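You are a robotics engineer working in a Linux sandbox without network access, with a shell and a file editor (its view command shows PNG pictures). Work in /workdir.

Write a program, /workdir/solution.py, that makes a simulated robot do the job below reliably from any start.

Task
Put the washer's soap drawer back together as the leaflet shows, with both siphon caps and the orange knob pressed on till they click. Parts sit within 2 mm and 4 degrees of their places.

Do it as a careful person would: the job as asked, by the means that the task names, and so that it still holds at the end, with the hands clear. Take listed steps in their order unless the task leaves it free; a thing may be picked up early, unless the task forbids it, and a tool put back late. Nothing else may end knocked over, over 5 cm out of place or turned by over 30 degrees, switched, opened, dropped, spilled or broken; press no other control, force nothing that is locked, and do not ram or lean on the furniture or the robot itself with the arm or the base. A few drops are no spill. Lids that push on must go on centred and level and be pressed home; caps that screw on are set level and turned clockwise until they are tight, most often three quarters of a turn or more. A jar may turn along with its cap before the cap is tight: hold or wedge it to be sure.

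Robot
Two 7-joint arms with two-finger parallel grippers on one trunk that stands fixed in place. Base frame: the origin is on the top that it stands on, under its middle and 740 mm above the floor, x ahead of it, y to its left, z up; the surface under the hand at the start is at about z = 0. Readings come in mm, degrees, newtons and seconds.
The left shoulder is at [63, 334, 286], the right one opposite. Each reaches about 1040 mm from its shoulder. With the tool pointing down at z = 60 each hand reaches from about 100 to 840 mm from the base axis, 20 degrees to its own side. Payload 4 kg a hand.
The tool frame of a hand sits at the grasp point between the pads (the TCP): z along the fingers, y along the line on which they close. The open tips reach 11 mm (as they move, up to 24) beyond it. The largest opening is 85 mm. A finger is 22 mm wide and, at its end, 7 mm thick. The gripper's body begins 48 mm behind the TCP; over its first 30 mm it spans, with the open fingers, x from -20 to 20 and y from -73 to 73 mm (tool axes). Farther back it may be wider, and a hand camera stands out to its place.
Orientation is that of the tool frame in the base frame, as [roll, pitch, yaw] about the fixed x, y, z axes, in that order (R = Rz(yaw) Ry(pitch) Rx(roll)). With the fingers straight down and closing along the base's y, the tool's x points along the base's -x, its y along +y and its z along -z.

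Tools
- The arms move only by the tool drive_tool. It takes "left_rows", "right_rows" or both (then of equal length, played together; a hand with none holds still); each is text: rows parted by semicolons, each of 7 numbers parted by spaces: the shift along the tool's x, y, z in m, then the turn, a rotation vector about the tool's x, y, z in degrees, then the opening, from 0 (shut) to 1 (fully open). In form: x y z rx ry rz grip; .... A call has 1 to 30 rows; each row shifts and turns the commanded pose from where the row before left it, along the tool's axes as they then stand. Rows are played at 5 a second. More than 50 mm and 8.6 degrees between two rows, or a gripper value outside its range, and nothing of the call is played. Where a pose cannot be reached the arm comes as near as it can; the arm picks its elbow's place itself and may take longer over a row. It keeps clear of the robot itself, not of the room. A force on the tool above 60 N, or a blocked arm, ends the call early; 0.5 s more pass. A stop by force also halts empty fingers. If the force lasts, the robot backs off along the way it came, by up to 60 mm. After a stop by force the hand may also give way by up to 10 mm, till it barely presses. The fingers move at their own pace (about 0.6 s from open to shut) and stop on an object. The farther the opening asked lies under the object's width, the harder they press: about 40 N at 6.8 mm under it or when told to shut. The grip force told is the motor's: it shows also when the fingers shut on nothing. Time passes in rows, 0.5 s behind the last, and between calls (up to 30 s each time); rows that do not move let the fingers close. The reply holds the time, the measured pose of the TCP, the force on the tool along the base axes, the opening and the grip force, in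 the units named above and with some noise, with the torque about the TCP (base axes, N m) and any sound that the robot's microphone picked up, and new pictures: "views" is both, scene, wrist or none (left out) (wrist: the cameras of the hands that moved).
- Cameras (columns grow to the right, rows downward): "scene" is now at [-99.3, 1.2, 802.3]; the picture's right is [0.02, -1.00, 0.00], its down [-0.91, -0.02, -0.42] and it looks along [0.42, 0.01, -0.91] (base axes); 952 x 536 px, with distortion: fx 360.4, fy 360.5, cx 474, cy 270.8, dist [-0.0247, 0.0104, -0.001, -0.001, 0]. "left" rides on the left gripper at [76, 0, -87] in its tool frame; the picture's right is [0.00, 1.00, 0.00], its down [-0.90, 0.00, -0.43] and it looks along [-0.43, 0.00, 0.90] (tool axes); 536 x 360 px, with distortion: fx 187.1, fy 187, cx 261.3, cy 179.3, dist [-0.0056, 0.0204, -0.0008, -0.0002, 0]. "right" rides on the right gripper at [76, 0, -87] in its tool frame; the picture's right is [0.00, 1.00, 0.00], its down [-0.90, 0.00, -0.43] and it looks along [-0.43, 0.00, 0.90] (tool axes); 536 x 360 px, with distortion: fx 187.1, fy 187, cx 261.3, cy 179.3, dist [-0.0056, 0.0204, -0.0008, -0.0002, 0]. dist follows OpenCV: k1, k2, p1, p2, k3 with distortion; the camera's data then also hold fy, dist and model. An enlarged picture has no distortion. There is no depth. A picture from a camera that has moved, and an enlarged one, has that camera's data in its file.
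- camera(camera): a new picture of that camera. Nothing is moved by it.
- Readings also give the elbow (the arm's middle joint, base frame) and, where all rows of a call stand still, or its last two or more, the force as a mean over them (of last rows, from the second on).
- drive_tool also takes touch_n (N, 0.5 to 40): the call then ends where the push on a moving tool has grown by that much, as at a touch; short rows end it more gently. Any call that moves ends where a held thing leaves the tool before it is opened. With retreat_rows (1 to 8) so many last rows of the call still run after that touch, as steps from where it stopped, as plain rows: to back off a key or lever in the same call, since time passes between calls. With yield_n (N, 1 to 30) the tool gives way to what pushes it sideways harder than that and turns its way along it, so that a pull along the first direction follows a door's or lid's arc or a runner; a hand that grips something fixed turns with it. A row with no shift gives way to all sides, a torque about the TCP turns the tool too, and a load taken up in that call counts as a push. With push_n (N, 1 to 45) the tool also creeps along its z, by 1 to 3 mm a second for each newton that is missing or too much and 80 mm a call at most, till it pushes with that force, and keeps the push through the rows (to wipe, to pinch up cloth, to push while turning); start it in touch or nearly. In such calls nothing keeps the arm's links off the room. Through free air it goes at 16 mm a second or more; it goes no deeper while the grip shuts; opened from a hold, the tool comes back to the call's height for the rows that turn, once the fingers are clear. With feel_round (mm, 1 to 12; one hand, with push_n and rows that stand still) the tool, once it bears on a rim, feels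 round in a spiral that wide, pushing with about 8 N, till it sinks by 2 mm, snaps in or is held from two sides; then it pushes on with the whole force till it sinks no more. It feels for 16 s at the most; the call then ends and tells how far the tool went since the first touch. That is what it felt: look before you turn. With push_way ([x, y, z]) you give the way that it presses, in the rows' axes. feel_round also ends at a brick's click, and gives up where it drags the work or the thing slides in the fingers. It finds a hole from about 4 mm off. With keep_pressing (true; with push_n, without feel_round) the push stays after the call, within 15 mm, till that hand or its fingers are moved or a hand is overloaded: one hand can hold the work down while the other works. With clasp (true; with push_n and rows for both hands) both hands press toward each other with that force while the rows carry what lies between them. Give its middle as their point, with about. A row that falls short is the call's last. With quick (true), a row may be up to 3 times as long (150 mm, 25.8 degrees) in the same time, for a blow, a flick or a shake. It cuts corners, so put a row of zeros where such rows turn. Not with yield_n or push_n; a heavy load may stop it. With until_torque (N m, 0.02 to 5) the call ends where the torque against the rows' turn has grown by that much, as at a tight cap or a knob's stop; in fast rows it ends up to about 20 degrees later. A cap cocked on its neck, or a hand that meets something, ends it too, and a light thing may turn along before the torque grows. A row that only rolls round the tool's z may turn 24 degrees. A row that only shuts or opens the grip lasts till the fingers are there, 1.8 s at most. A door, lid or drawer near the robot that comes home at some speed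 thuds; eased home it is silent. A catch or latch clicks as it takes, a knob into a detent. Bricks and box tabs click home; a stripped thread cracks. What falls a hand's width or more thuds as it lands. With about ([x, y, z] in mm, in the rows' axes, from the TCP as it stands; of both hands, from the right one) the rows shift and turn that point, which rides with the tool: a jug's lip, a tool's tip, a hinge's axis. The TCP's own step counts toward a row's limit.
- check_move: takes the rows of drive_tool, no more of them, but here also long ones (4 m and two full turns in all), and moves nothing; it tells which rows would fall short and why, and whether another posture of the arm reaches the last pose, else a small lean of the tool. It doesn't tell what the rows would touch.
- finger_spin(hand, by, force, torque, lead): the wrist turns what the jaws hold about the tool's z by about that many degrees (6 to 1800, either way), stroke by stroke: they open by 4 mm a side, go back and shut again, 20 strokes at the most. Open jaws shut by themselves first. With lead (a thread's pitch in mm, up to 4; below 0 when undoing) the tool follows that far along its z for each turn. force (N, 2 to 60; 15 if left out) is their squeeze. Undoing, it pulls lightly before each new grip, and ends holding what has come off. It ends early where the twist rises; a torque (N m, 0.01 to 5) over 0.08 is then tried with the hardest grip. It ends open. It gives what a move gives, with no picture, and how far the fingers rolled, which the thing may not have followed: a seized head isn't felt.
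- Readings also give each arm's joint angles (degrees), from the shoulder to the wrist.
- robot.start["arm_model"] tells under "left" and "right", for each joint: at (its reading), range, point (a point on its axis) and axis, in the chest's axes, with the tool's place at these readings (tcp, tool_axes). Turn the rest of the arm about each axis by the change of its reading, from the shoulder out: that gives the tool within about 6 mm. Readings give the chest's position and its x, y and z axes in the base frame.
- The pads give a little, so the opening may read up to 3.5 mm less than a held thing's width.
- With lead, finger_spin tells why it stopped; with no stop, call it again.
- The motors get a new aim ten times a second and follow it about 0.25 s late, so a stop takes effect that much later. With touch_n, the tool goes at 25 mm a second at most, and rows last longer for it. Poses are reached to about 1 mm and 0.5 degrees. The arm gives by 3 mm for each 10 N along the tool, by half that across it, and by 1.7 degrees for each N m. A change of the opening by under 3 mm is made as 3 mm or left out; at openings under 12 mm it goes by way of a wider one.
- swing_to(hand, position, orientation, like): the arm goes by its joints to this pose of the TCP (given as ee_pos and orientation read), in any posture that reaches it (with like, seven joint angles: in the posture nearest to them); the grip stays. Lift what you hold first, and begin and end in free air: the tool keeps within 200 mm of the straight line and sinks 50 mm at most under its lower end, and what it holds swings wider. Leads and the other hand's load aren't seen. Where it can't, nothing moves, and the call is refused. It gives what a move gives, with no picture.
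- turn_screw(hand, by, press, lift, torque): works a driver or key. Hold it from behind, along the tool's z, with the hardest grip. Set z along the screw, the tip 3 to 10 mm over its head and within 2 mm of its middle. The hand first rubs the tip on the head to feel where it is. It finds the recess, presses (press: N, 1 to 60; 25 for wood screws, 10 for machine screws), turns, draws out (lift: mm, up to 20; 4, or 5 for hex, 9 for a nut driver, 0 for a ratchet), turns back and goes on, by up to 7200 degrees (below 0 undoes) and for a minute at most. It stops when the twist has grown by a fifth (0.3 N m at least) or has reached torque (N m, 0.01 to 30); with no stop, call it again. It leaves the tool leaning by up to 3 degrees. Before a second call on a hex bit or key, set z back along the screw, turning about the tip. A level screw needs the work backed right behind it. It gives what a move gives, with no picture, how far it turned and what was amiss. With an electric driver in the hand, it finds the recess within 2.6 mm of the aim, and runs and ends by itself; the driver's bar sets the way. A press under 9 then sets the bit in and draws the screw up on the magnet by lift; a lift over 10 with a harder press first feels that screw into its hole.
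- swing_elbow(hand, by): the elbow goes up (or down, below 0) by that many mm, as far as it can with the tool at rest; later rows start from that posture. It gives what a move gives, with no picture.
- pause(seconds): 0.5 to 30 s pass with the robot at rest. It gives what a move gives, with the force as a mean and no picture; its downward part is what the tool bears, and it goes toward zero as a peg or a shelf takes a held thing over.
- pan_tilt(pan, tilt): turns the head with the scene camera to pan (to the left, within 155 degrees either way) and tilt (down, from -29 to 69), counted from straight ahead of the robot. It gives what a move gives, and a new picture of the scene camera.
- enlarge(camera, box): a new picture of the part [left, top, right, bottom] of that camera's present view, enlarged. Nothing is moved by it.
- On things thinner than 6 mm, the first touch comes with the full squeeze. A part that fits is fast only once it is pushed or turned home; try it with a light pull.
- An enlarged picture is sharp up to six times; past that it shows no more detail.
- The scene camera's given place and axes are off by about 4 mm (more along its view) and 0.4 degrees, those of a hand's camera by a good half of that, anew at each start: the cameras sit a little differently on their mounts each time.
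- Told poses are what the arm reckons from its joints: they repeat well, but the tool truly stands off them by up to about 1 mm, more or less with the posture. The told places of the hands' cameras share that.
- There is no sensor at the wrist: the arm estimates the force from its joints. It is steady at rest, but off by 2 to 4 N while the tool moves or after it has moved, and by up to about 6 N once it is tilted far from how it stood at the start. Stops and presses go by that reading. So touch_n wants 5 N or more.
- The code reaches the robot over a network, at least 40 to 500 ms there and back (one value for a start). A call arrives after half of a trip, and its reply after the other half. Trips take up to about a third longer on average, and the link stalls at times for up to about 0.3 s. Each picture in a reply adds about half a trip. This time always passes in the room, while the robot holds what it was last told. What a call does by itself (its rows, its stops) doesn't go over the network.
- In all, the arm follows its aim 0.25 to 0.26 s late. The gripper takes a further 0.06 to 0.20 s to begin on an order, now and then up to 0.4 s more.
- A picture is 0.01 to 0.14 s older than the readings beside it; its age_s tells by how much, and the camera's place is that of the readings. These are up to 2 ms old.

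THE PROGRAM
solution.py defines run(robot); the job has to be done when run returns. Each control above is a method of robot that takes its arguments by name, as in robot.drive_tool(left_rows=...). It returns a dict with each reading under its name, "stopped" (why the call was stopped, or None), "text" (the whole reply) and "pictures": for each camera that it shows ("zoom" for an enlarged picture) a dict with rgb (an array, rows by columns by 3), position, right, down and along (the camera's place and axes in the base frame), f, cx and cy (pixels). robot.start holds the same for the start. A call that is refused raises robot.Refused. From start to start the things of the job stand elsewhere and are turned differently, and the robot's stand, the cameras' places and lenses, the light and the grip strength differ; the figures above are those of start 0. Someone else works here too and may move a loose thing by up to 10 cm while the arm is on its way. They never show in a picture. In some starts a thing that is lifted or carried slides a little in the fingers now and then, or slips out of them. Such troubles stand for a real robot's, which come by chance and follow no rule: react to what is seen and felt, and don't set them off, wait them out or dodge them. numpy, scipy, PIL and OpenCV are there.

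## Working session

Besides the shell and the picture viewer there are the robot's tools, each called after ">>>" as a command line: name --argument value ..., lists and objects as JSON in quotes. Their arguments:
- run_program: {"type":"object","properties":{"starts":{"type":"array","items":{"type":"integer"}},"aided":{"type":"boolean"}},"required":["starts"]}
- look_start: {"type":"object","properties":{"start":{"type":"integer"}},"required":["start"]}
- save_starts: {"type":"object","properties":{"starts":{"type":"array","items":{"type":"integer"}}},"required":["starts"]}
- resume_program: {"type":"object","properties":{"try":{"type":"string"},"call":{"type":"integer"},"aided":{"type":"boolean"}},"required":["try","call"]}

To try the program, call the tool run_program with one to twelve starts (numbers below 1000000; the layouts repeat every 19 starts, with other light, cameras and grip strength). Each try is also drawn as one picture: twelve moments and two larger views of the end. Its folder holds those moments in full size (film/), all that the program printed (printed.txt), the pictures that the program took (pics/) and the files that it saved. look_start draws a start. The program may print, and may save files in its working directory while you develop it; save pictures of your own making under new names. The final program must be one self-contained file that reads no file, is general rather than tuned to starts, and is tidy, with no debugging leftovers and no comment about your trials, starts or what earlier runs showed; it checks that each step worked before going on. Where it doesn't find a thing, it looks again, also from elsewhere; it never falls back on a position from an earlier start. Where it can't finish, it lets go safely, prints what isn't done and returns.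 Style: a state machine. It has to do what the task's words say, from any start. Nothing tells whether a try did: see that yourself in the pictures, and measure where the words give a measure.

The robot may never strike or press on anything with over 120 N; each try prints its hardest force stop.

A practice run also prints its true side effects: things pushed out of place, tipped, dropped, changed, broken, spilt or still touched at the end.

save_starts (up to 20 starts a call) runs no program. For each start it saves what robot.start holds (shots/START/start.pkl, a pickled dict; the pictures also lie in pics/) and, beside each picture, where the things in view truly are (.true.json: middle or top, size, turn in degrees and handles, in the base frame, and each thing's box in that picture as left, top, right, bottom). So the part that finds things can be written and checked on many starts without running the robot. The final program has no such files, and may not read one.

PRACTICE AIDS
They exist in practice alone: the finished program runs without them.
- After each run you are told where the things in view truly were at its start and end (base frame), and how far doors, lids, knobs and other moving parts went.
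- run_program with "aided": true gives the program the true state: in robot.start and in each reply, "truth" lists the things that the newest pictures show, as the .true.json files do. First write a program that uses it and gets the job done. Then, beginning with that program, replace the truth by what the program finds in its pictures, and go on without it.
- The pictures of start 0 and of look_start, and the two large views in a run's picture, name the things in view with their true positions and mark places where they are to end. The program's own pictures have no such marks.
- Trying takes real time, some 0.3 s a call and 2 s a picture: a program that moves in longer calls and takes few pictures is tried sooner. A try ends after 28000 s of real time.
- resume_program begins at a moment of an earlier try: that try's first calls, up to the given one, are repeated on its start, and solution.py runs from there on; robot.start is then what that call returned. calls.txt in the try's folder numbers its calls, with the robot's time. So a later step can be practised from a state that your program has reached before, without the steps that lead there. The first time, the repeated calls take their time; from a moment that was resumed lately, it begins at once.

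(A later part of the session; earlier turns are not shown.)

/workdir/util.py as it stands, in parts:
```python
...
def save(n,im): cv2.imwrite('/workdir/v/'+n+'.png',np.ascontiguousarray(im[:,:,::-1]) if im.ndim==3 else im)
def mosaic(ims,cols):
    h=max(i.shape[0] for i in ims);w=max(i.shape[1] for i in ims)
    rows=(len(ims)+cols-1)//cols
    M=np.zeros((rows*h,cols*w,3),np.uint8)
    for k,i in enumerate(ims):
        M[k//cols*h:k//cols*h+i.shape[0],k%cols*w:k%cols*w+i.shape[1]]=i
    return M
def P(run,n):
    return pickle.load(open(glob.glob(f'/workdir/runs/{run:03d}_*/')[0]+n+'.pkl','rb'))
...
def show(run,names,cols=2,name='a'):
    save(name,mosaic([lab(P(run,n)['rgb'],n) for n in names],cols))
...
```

```bash
cd /workdir && cat > src/p1_head.py << 'EOF'
"""Put the washer's soap drawer together, step by step as its leaflet shows.

Each part goes through the same states: find it with the head camera, measure
it from close by, pick it up, pass it to the other hand if it lay on its side,
line it up over its place by camera, lower it by feel, let go and check it.

Lengths are in mm, angles in degrees, forces in N. A pose is a 4 x 4 matrix, in
the robot's base frame unless said otherwise.
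"""
import itertools

import cv2
import numpy as np
from scipy import ndimage
from scipy.optimize import least_squares
from scipy.spatial.transform import Rotation


# ---------------------------------------------------------------- geometry

X, Y, Z = np.eye(3)


def unit(v):
    v = np.asarray(v, float)
    return v / np.maximum(np.linalg.norm(v, axis=-1, keepdims=True), 1e-12)


def spin(vector):
    """Rotation matrix of a rotation vector."""
    return cv2.Rodrigues(np.radians(np.asarray(vector, float)))[0]


def spin_vector(R):
    return Rotation.from_matrix(R).as_rotvec(degrees=True)


def pose(place=(0, 0, 0), R=None):
    T = np.eye(4)
    T[:3, 3] = place
    if R is not None:
        T[:3, :3] = R
    return T


def shift(x=0.0, y=0.0, z=0.0):
    return pose((x, y, z))


def turn(axis, degrees):
    return pose(R=spin(axis * degrees))


def twist(v):
    """Pose of a shift and a rotation vector, given as six numbers."""
    return pose(v[:3], spin(v[3:]))


def invert(T):
    return pose(-T[:3, :3].T @ T[:3, 3], T[:3, :3].T)


def apply(T, points):
    return np.asarray(points, float) @ T[:3, :3].T + T[:3, 3]


def angle_between(a, b):
    return float(np.degrees(np.arccos(np.clip(unit(a) @ unit(b), -1, 1))))


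def yaw_of(T):
    return float(np.degrees(np.arctan2(T[1, 0], T[0, 0])))


def blend(A, B, share):
    """The pose that lies `share` of the straight way from A to B."""
    R = A[:3, :3] @ spin(share * spin_vector(A[:3, :3].T @ B[:3, :3]))
    return pose(A[:3, 3] + share * (B[:3, 3] - A[:3, 3]), R)


def distance(A, B):
    """How far two poses lie apart, in mm and in degrees."""
    return (float(np.linalg.norm(A[:3, 3] - B[:3, 3])),
            float(np.linalg.norm(spin_vector(A[:3, :3].T @ B[:3, :3]))))


DOWN = turn(X, 180)
EOF
cat > src/p2_solids.py << 'EOF'


# ------------------------------------------------------------ solid models

FACES = 12


class Block:
    """A box; `top` and `foot` draw its upper and lower face in by (dx, dy)."""

    SIDES = ((0, 1, 3, 2), (4, 6, 7, 5), (0, 4, 5, 1), (2, 3, 7, 6), (0, 2, 6, 4), (1, 5, 7, 3))

    def __init__(self, xs, ys, zs, top=(0, 0), foot=(0, 0), fillet=0.0):
        self.fillet = fillet
        self.corners = np.array([
            (x + sx * inset[0], y + sy * inset[1], z)
            for z, inset in zip(sorted(zs), (foot, top))
            for y, sy in zip(sorted(ys), (1, -1))
            for x, sx in zip(sorted(xs), (1, -1))], float)
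        planes = []
        for side in self.SIDES:
            a, b, c, d = self.corners[list(side)]
            normal = unit(np.cross(c - a, d - b))
            normal *= np.sign(normal @ (a - self.corners.mean(0)))
            planes.append([*normal, normal @ a])
        self.planes = np.array(planes)

    def edges(self):
        """Yields both ends of each edge and the normals of its two faces."""
        for i, j in itertools.combinations(range(6), 2):
            ends = sorted(set(self.SIDES[i]) & set(self.SIDES[j]))
            if len(ends) == 2:
                yield (*self.corners[ends], self.planes[i, :3], self.planes[j, :3])


class Round:
    """An upright cylinder or cone, with radii `rs` at the heights `zs`."""

    def __init__(self, centre, rs, zs):
        self.centre, self.rs, self.zs = np.array([*centre, 0.0]), rs, zs
        count = FACES - 2
        angles = np.arange(count) * 2 * np.pi / count
        ring = np.stack([np.cos(angles), np.sin(angles), 0 * angles], 1)
        self.corners = np.vstack([self.centre + r * ring + z * Z for r, z in zip(rs, zs)])
        inner = np.cos(np.pi / count) * np.array(rs)
        outward = unit(ring + np.roll(ring, 1, 0))
        normals = unit(outward * (zs[1] - zs[0]) + Z * (inner[0] - inner[1]))
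        offsets = np.sum(normals * (self.centre + inner[0] * outward + zs[0] * Z), 1)
        self.planes = np.vstack([np.c_[normals, offsets], [0, 0, 1, zs[1]], [0, 0, -1, -zs[0]]])


class Solids:
    """Convex bodies as stacked planes, for distance and line-of-sight tests."""

    def __init__(self, planes, centres, radii):
        self.planes, self.centres, self.radii = planes, centres, radii

    @classmethod
    def of(cls, bodies):
        planes = [np.resize(b.planes, (FACES, 4)) for b in bodies]
        centres = [b.corners.mean(0) for b in bodies]
        radii = [np.linalg.norm(b.corners - c, axis=1).max() for b, c in zip(bodies, centres)]
        return cls(np.reshape(planes, (-1, FACES, 4)), np.reshape(centres, (-1, 3)), np.array(radii))

    def moved(self, T):
        normals = self.planes[..., :3] @ T[:3, :3].T
        offsets = self.planes[..., 3] + normals @ T[:3, 3]
        return Solids(np.concatenate([normals, offsets[..., None]], -1), apply(T, self.centres), self.radii)

    def __add__(self, other):
        return Solids(np.concatenate([self.planes, other.planes]),
                      np.concatenate([self.centres, other.centres]),
                      np.concatenate([self.radii, other.radii]))

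    def gaps(self, points, within=np.inf):
        """Distance of each point from the nearest body (below 0 inside), up to `within`."""
        planes = self.planes
        if np.isfinite(within):
            nearest = np.clip(self.centres, points.min(0), points.max(0))
            planes = planes[np.linalg.norm(nearest - self.centres, axis=1) < self.radii + within]
        if not len(planes):
            return np.full(len(points), within)
        heights = planes[..., :3].reshape(-1, 3) @ points.T - planes[..., 3].reshape(-1, 1)
        return np.minimum(heights.reshape(len(planes), FACES, -1).max(1).min(0), within)

    def hide(self, points, eye, margin=-0.15):
        """Which points are hidden from the eye by the bodies, grown by `margin`."""
        if not len(self.planes) or not len(points):
            return np.zeros(len(points), bool)
        normals = self.planes[..., :3].reshape(-1, 3)
        room = self.planes[..., 3].reshape(-1, 1) + margin - normals @ points.T
        rate = normals @ (eye - points).T
        rate[np.abs(rate) < 1e-9] = 1e-9
        share = room / rate
        size = (len(self.planes), FACES, -1)
        enter = np.where(rate < 0, share, 0).reshape(size).max(1)
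        leave = np.where(rate > 0, share, 1).reshape(size).min(1)
        return (np.minimum(leave, 1) > np.maximum(enter, 0)).any(0)


NOTHING = Solids.of([])


class Shape:
    """A thing made of blocks and rounds, with the edges that a camera sees on it.

    `rings` are further circles (x, y, z, radius) drawn on it, such as a groove.
    """

    def __init__(self, bodies, rings=(), spacing=3.0):
        self.solids = Solids.of(bodies)
        self.corners = np.vstack([b.corners for b in bodies])
        self.low, self.high = self.corners.min(0), self.corners.max(0)
        self.middle = (self.low + self.high) / 2
        self.rounds = [b for b in bodies if isinstance(b, Round)]
        self.spacing = spacing
        rows = [self._block_edges(b, Solids.of([o for o in bodies if o is not b]))
                for b in bodies if isinstance(b, Block)]
        circles = {(*b.centre[:2], z, r) for b in self.rounds for r, z in zip(b.rs, b.zs)}
        rows += [self._circle(*c) for c in sorted(circles | set(rings))]
        rows = np.vstack(rows)
        rows = rows[self.solids.gaps(rows[:, :3]) > -0.1]
        self.points, self.tangents, self.faces_a, self.faces_b = np.split(rows[:, :12], 4, 1)
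        self.fillets = rows[:, 12]

    def _block_edges(self, block, others):
        rows = []
        for a, b, face_a, face_b in block.edges():
            length = np.linalg.norm(b - a)
            if length >= 2.5:
                count = int(max(2, length / self.spacing))
                for share in (np.arange(count) + 0.5) / count:
                    rows.append([*(a + share * (b - a)), *unit(b - a), *face_a, *face_b, block.fillet])
        rows = np.array(rows)
        keep = np.ones(len(rows), bool)
        if len(others.planes):
            for face, other in ((rows[:, 6:9], rows[:, 9:12]), (rows[:, 9:12], rows[:, 6:9])):
                beyond = rows[:, :3] + 0.1 * other
                flush = (others.gaps(beyond - 0.1 * face) < 0) & (others.gaps(beyond + 0.1 * face) > 0)
                keep &= ~flush
        return rows[keep]

    def _circle(self, x, y, z, radius):
        angles = np.linspace(0, 2 * np.pi, int(max(12, 2 * np.pi * radius / self.spacing)), endpoint=False)
        return np.array([[x + radius * c, y + radius * s, z, -s, c, 0, c, s, 0, 0, 0, 1, 0]
                         for c, s in zip(np.cos(angles), np.sin(angles))])

    def outline(self, eye):
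        """Points and tangents of the edges that show from `eye`, all in the shape's frame."""
        sight = unit(eye - self.points)
        corner = unit(self.faces_a + self.faces_b)
        rim = unit(np.cross(sight, self.tangents))
        rim *= np.sign(np.sum(rim * corner, 1))[:, None]
        on_rim = np.sum(self.faces_a * sight, 1) * np.sum(self.faces_b * sight, 1) < 0
        rounded = np.where(on_rim[:, None], rim, corner) - self.faces_a - self.faces_b
        probes, tangents = [self.points], [self.tangents]
        points = [self.points + self.fillets[:, None] * rounded]
        for body in self.rounds:
            (r0, r1), (z0, z1) = body.rs, body.zs
            to_eye = eye - body.centre
            cosine = (r0 + (r1 - r0) * (to_eye[2] - z0) / (z1 - z0)) / max(np.hypot(*to_eye[:2]), 1e-6)
            if abs(cosine) < 0.95:
                count = int(max(2, (z1 - z0) / self.spacing))
                shares = (np.arange(count)[:, None] + 0.5) / count
                for side in (-1, 1):
                    angle = np.arctan2(to_eye[1], to_eye[0]) + side * np.arccos(cosine)
                    out = np.array([np.cos(angle), np.sin(angle), 0])
                    a, b = body.centre + r0 * out + z0 * Z, body.centre + r1 * out + z1 * Z
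                    points.append(a + shares * (b - a))
                    probes.append(points[-1])
                    tangents.append(np.tile(unit(b - a), (count, 1)))
        seen = ~self.solids.hide(np.vstack(probes), eye)
        return np.vstack(points)[seen], np.vstack(tangents)[seen]
EOF
cat > src/p3_vision.py << 'EOF'


# ----------------------------------------------------------------- pictures

class Picture:
    """A camera picture. `mount` corrects the camera's told pose; `cover` hides things in it."""

    def __init__(self, data, mount=None, cover=NOTHING):
        self.rgb = data["rgb"]
        self.height, self.width = self.rgb.shape[:2]
        axes = np.stack([data["right"], data["down"], data["along"]], 1)
        self.told = pose(data["position"], Rotation.from_matrix(axes).as_matrix())
        self.focal = np.array([data["f"], data.get("fy", data["f"])], float)
        self.centre = np.array([data["cx"], data["cy"]], float)
        self.lens = np.array(data.get("dist", np.zeros(5)), float)
        self.cover = cover
        self._blurred = {}
        self.remount(np.eye(4) if mount is None else mount)

    def remount(self, mount):
        self.T = self.told @ mount
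        self.eye = self.T[:3, 3]

    def project(self, points, T=None):
        T = self.T if T is None else T
        local = (np.asarray(points, float) - T[:3, 3]) @ T[:3, :3]
        xy = local[..., :2] / np.maximum(local[..., 2:], 1.0)
        if self.lens.any():
            k1, k2, p1, p2, k3 = self.lens
            x, y = xy[..., 0], xy[..., 1]
            r2 = np.minimum(x * x + y * y, 4.0)
            gain = 1 + r2 * (k1 + r2 * (k2 + r2 * k3))
            xy = np.stack([x * gain + 2 * p1 * x * y + p2 * (r2 + 2 * x * x),
                           y * gain + p1 * (r2 + 2 * y * y) + 2 * p2 * x * y], -1)
        return self.centre + self.focal * xy

    def on_level(self, pixels, z):
        """Where the rays of these pixels meet the level plane at height z."""
        xy = (np.asarray(pixels, float).reshape(-1, 2) - self.centre) / self.focal
        if self.lens.any():
            xy = cv2.undistortPoints(xy[:, None], np.eye(3), self.lens)[:, 0]
        rays = np.c_[xy, np.ones(len(xy))] @ self.T[:3, :3].T
        return self.eye + rays * ((z - self.eye[2]) / np.minimum(rays[:, 2:], -1e-3))

    def scale(self, point):
        """Pixels to a millimetre at this point."""
        return self.focal[0] / max((point - self.eye) @ self.T[:3, 2], 1.0)

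    def holds(self, pixels, border=0.0):
        return np.all((pixels >= border) & (pixels <= np.array([self.width, self.height]) - 1 - border), -1)

    def blurred(self, sigma):
        if sigma not in self._blurred:
            self._blurred[sigma] = cv2.GaussianBlur(self.rgb.astype(np.float32), (0, 0), sigma)
        return self._blurred[sigma]


def sample(image, pixels):
    """Interpolated values of an image at a two-dimensional array of pixels."""
    pixels = pixels.astype(np.float32)
    return cv2.remap(image, pixels[..., 0], pixels[..., 1], cv2.INTER_LINEAR, borderMode=cv2.BORDER_REPLICATE)


# ------------------------------------------------------------- edge fitting

class EdgeScan:
    """Contrast in one picture along short lines across the edges of a posed shape."""

    STEPS = np.arange(-20, 21)

    def __init__(self, picture, shape, T, reach, hidden_by):
        local, tangents = shape.outline(apply(invert(T), picture.eye))
        points = apply(T, local)
        pixels = picture.project(points)
        self.scale = picture.scale(apply(T, shape.middle))
        along = picture.project(points + 0.1 * tangents @ T[:3, :3].T) - pixels
        keep = picture.holds(pixels, 4) & (np.linalg.norm(along, axis=1) > 0.02 * self.scale)
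        keep[keep] = ~(hidden_by.hide(points[keep], picture.eye) | picture.cover.hide(points[keep], picture.eye, 1.0))
        self.picture, self.local, self.points, self.pixels = picture, local[keep], points[keep], pixels[keep]
        along = unit(along[keep])
        self.across = along[:, ::-1] * (1, -1)
        self.step = max(0.35, reach * self.scale / self.STEPS[-1])
        self.contrast = np.zeros((len(along), len(self.STEPS)), np.float32)
        if len(along):
            image = picture.blurred(round(max(0.7, self.step), 1))
            offsets = self.step * np.arange(self.STEPS[0] - 1, self.STEPS[-1] + 2)
            lines = self.pixels[:, None] + offsets[:, None] * self.across[:, None]
            values = sum(sample(image, lines + side * along[:, None]) for side in (-1.5, 0, 1.5)) / 3
            slope = np.linalg.norm(values[:, 2:] - values[:, :-2], axis=2) / (2 * self.step)
            self.contrast = slope * max(1.0, self.step)

    def peaks(self):
        """Offsets (pixels) of the contrast's peaks along each line, and their strengths from 0 to 1."""
        left, mid, right = self.contrast[:, :-2], self.contrast[:, 1:-1], self.contrast[:, 2:]
        nearby = ndimage.maximum_filter1d(self.contrast, 2 * int(3 / self.step) + 1, axis=1)[:, 1:-1]
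        is_peak = (mid >= left) & (mid > right) & (mid > 3.0) & (mid > 0.3 * nearby)
        fine = 0.5 * (left - right) / np.minimum(left - 2 * mid + right, -1e-6)
        offsets = (self.STEPS[1:-1] + np.where(is_peak, fine, 0)) * self.step
        return offsets, np.where(is_peak, mid / (mid + 12.0), 0)

    def motion(self, frame):
        """Pixels that each edge point moves across its edge for each mm or degree about `frame`."""
        arm = self.points - frame[:3, 3]
        moves = [np.tile(axis, (len(arm), 1)) for axis in frame[:3, :3].T]
        moves += [np.radians(np.cross(axis, arm)) for axis in frame[:3, :3].T]
        return np.stack([np.sum((self.picture.project(self.points + 0.1 * m) - self.pixels) * self.across, 1) * 10
                         for m in moves], 1)


class Fit:
    """Fits the pose of a shape to the edges in one or more pictures.

    `spread` tells how far the first guess may be off, along and about the axes
    of `frame` (the base's axes through the shape's middle, if none is given).
    Afterwards `T` is the pose and `support` the share of its edges that show.
    """

    def __init__(self, shape, T, pictures, spread, reach, hidden_by=NOTHING, frame=None):
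        self.shape, self.pictures, self.hidden_by = shape, pictures, hidden_by
        self.first, self.T = T, T
        self.frame = pose(apply(T, shape.middle)) if frame is None else frame
        self.spread = np.maximum(np.array(spread, float), 1e-4)
        self.change = np.zeros(6)
        self.support, self.count, self.matches = 0.0, 0, []
        while reach > 1.6:
            self._search(reach)
            reach /= 2.5
        for tolerance in (2.0, 1.0, 0.7):
            self._settle(tolerance)

    def _scans(self, reach):
        scans = [EdgeScan(p, self.shape, self.T, reach, self.hidden_by) for p in self.pictures]
        return [s for s in scans if len(s.points)]

    def _move(self, step):
        self.change = self.change + step
        self.T = self.frame @ twist(self.change) @ invert(self.frame) @ self.first

    def _search(self, reach):
        """Coarse stage: a random search for the pose whose edges meet the most contrast."""
        scans = self._scans(reach)
        if not scans:
            return
        rates = np.vstack([s.motion(self.frame) / s.step for s in scans])
        gains = np.vstack([s.peaks()[1] for s in scans])
        thin = slice(None, None, 1 + len(rates) // 500)
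        rates, gains = rates[thin], gains[thin]
        rows, middle = np.arange(len(rates)), gains.shape[1] // 2
        width = np.minimum(self.spread, 0.5 * middle / np.maximum(np.sqrt(np.mean(rates ** 2, 0)), 1e-6))
        random = np.random.default_rng(0)
        best = np.zeros((1, 6))
        for stage, blur in enumerate((3.0, 2.5, 2.0, 1.5, 1.5, 1.0)):
            bell = np.exp(-0.5 * (np.arange(-9, 10) / blur) ** 2)
            padded = np.pad(gains, ((0, 0), (9, 9)))
            field = np.max([w * padded[:, i:i + gains.shape[1]] for i, w in enumerate(bell)], 0)
            field[:, [0, -1]] = 0
            trials = best[random.integers(len(best), size=700)] + random.normal(size=(700, 6)) * width * 0.55 ** stage
            trials = np.vstack([best, trials])
            columns = np.clip(np.rint(trials @ rates.T).astype(int) + middle, 0, 2 * middle)
            scores = field[rows, columns].mean(1) - 0.004 * np.sum(((self.change + trials) / self.spread) ** 2, 1)
            best = trials[np.argsort(-scores)[:20]]
        self._move(best[0])

    def _settle(self, tolerance):
        """Fine stage: least squares on the nearest clear edge of each point."""
        scans = self._scans(1.0)
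        if not scans:
            return
        rates = np.vstack([s.motion(self.frame) for s in scans])
        offsets, gains = (np.vstack(a) for a in zip(*[s.peaks() for s in scans]))
        slack = np.concatenate([np.full(len(s.points), max(1.0, 0.25 * s.scale)) for s in scans])
        rows, step = np.arange(len(rates)), np.zeros(6)
        for _ in range(4):
            misses = (offsets - (rates @ step)[:, None]) / (tolerance * slack[:, None])
            weights = gains / (1 + misses ** 2) ** 2
            chosen = weights.argmax(1)
            found, weight = offsets[rows, chosen], weights[rows, chosen] / slack ** 2
            normal = (rates.T * weight) @ rates + np.diag(self.spread ** -2.0)
            step = np.linalg.solve(normal, rates.T @ (weight * found) - self.change / self.spread ** 2)
        self._move(step)
        near = np.abs(offsets - (rates @ step)[:, None]) < 1.2 * slack[:, None]
        self.support = float(np.minimum(2 * (gains * near).max(1), 1).mean())
        self.count = len(rates)
        parts = np.cumsum([len(s.points) for s in scans])[:-1]
        self.matches = [(s.picture, s.local, s.pixels + f[:, None] * s.across, s.across, w)
                        for s, f, w in zip(scans, np.split(found, parts), np.split(weight, parts))]
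EOF
cat > src/p4_models.py << 'EOF'


# ------------------------------------------------- the drawer and its board
# The tub's frame lies on the table under the middle of the tub; x points to its
# rear, y to its left. A part's frame lies at the foot of its body and has the
# tub's axes when the part is in its place.

BOARD_TOP, TUB_FLOOR, TUB_RIM = 9.0, 12.0, 64.0
SLOT_X = 32.0
POSTS = {"yellow cap": (70.0, -42.0), "blue cap": (-10.0, -42.0), "orange knob": (76.0, 42.0)}


def ribs(across, middle, span, z0, z1):
    """The two ribs of a guide slot, with tapered tops."""
    bodies = []
    for side in (-1, 1):
        width = (middle + side * 2.5, middle + side * 5.5)
        xs, ys, taper = (width, span, (1, 0)) if across == "x" else (span, width, (0, 1))
        bodies += [Block(xs, ys, (z0, z1 - 3)), Block(xs, ys, (z1 - 3, z1), top=taper)]
    return bodies


def post(centre, base_radius, base_top, top):
    return [Round(centre, (base_radius,) * 2, (TUB_FLOOR, base_top)),
            Round(centre, (5, 5), (base_top, top - 1.5)),
            Round(centre, (5, 3.5), (top - 1.5, top))]


WALLS = [Block((-110, 110), (-85, 85), (BOARD_TOP, TUB_FLOOR)),
         Block((-110, 110), (82, 85), (TUB_FLOOR, TUB_RIM)),
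         Block((-110, 110), (-85, -82), (TUB_FLOOR, TUB_RIM)),
         Block((107, 110), (-82, 82), (TUB_FLOOR, TUB_RIM)),
         Block((-110, -107), (-82, 82), (TUB_FLOOR, TUB_RIM)),
         Block((-132, -110), (-76, 76), (BOARD_TOP, TUB_FLOOR)),
         Block((-114, -110), (-62, 62), (TUB_FLOOR, 58)),
         Block((-117, -114), (-71, 71), (TUB_FLOOR, 58))]
TUB = Shape(WALLS
            + ribs("y", 0, (101, 107), TUB_FLOOR, 63) + ribs("y", 0, (-107, -101), TUB_FLOOR, 63)
            + ribs("x", SLOT_X, (76, 82), TUB_FLOOR, 63) + ribs("x", SLOT_X, (-82, -76), TUB_FLOOR, 63)
            + post(POSTS["yellow cap"], 9, 16, 42) + post(POSTS["blue cap"], 9, 16, 42)
            + post(POSTS["orange knob"], 10, 48, 60), spacing=4.0)


def plate(xs, ys):
    """A divider's plate, thinned along its lower edge."""
    taper = (1, 0) if xs[1] < ys[1] else (0, 1)
    return [Block(xs, ys, (0, 3), foot=taper), Block(xs, ys, (3, 51))]


def thimble(radius, height, chamfer, groove):
    return Shape([Round((0, 0), (radius, radius), (0, height - chamfer)),
                  Round((0, 0), (radius, radius - chamfer), (height - chamfer, height))],
                 rings=[(0, 0, groove, radius), (0, 0, 0, 5.5)], spacing=1.2)


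CAP = thimble(10.5, 39, 1.5, 31)
KNOB = thimble(12.5, 22, 2.0, 13)
LONG = Shape(plate((-106, 106), (-2, 2)) + ribs("x", SLOT_X, (-7, 7), 0, 51))
SHORT = Shape(plate((-2, 2), (-39, 39)), spacing=2.0)
GATE = Shape(plate((-2, 2), (-39, 39)) + [Block((-2, 2), (-15, 15), (51, 65))], spacing=2.0)
COVER = Shape([Block((-10, 69), (-42, 42), (6, 9)), Block((-69, -58), (-42, 42), (6, 9)),
               Block((-58, -10), (29, 42), (6, 9)), Block((-58, -10), (-42, -29), (6, 9)),
               Block((-10, 61), (-37, 37), (0, 6)), Block((-65, -58), (-37, 37), (0, 6)),
               Block((-58, -10), (29, 37), (0, 6)), Block((-58, -10), (-37, -29), (0, 6)),
               Block((1, 41), (-7, 7), (9, 27), fillet=1.5)], spacing=2.5)
FRONT = Shape([Block((-7, 7), (-95, 95), (0, 72), fillet=1.5), Block((-19, -7), (-50, 50), (30, 42), fillet=1.5)]
              + [Block((7, 15), (72 * s, 77 * s), (0, 48)) for s in (-1, 1)]
              + [Block((11.5, 15), (64 * s, 72 * s), (0, 48)) for s in (-1, 1)])
EOF
cat > dev.py << 'EOF'
import glob,time
from util import loadstart,loadpic,save,mosaic,lab,P,pickle,json
for f in sorted(glob.glob('/workdir/src/p[0-9]_*.py')):
    exec(compile(open(f).read(),f,'exec'),globals())
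np.set_printoptions(precision=2,suppress=True,linewidth=200)
def overlay(pic,items,k=2,hidden=NOTHING,crop=None):
    im=cv2.resize(pic.rgb,None,fx=k,fy=k,interpolation=cv2.INTER_CUBIC)
    for shape,T in items:
        pts=apply(T,shape.outline(apply(invert(T),pic.eye))[0])
        pts=pts[~(hidden.hide(pts,pic.eye)|pic.cover.hide(pts,pic.eye,1.))]
        for u in pic.project(pts):
            if abs(u).max()<1e4: cv2.circle(im,tuple(np.rint(((u+.5)*k-.5)*8).astype(int).tolist()),6,(255,0,0),-1,cv2.LINE_AA,3)
    return im
def vec(T): return np.r_[T[:3,3],spin_vector(T[:3,:3])]
def R2(run,s,n): return pickle.load(open(f'/workdir/runs/{run:03d}_start{s}/{n}.pkl','rb'))
EOF
cat > t2.py << 'EOF'
from dev import *
T0=shift(330,40,0);ims=[]
W=Shape(WALLS[:5],spacing=3)
for n in('tub_all','tub_rear','tub_obl1','tub_obl2'):
    p=Picture(P(5,n));t=time.time()
    f=Fit(W,T0,[p],[3,3,3,.3,.3,.3],6)
    print(n,vec(f.T),f.support,f.count,time.time()-t)
    ims.append(overlay(p,[(TUB,f.T)],1.8))
save('a',mosaic(ims,2))
EOF
python3 t2.py
```

```text
tub_all [328.14  38.31   0.59  -0.18  -0.16  -0.1 ] 0.9261721968650818 830 0.08291959762573242
tub_rear [327.7   38.73   0.37   0.04  -0.11   0.01] 0.8998665809631348 274 0.05751299858093262
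tub_obl1 [329.75  34.48  -1.19  -0.36  -0.     0.03] 0.8194944262504578 294 0.05060315132141113
tub_obl2 [328.98  38.99   5.2   -0.09   0.23   0.05] 0.9223358631134033 227 0.04501986503601074
```

View /workdir/v/a.png

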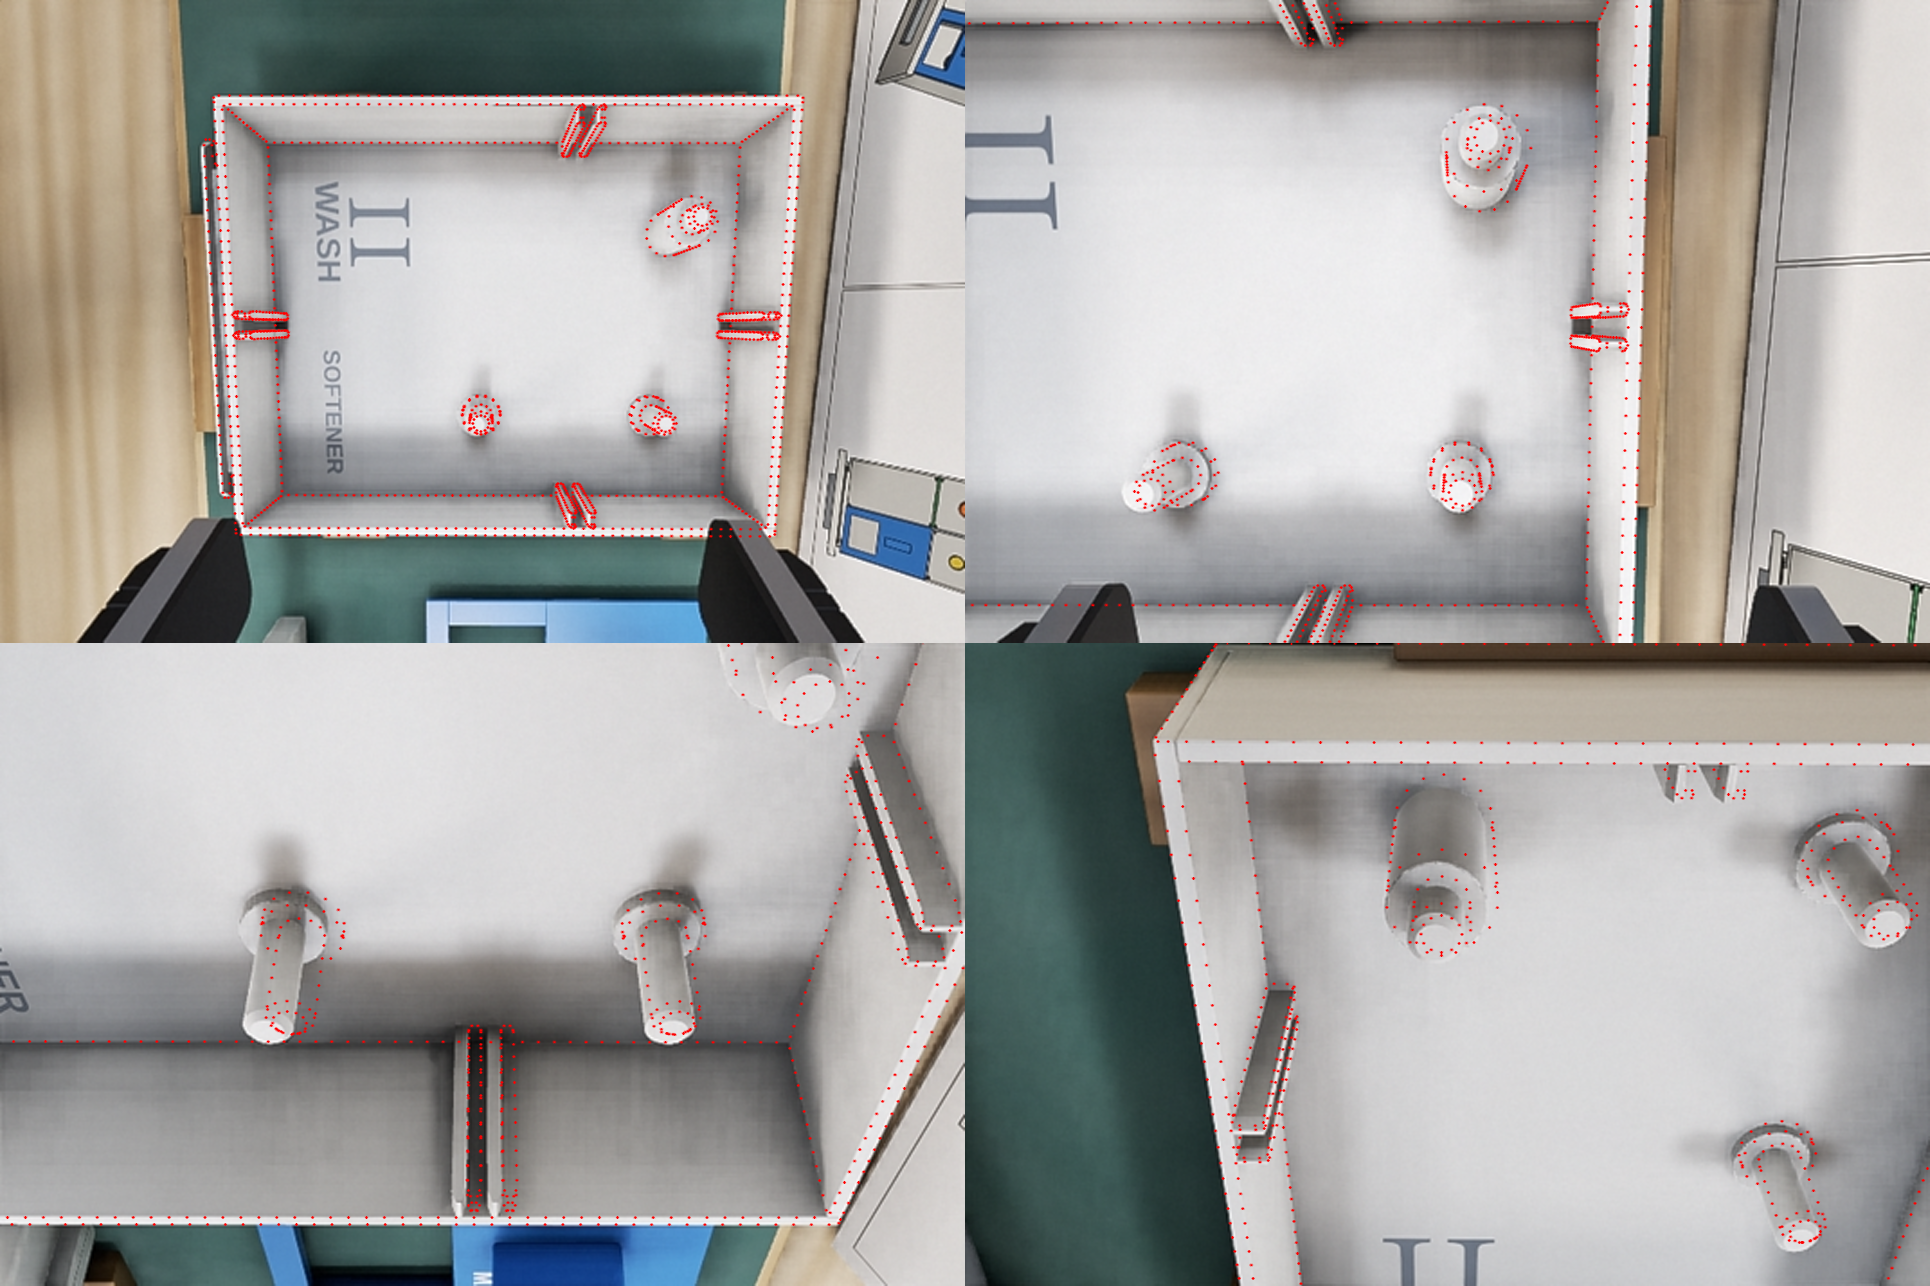

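```bash
cd /workdir; ls; ls src runs; wc -l src/*.py
```

```text
dev.py
kin0.py
pics
runs
shots
solution.py
src
start0
t1.py
t2.py
util.py
v
runs:
002_start1
003_start1
004_start1
005_start1
006_start1
007_start0
007_start10
007_start12
007_start13
007_start14
007_start17
007_start18
007_start3
007_start5
007_start7
007_start8
007_start9

src:
base0.py
e1.py
e2.py
e3.py
e4.py
p1_head.py
p2_solids.py
p3_vision.py
p4_models.py
  127 src/base0.py
   21 src/e1.py
   32 src/e2.py
   64 src/e3.py
   23 src/e4.py
   87 src/p1_head.py
  173 src/p2_solids.py
  186 src/p3_vision.py
   68 src/p4_models.py
  781 total
```

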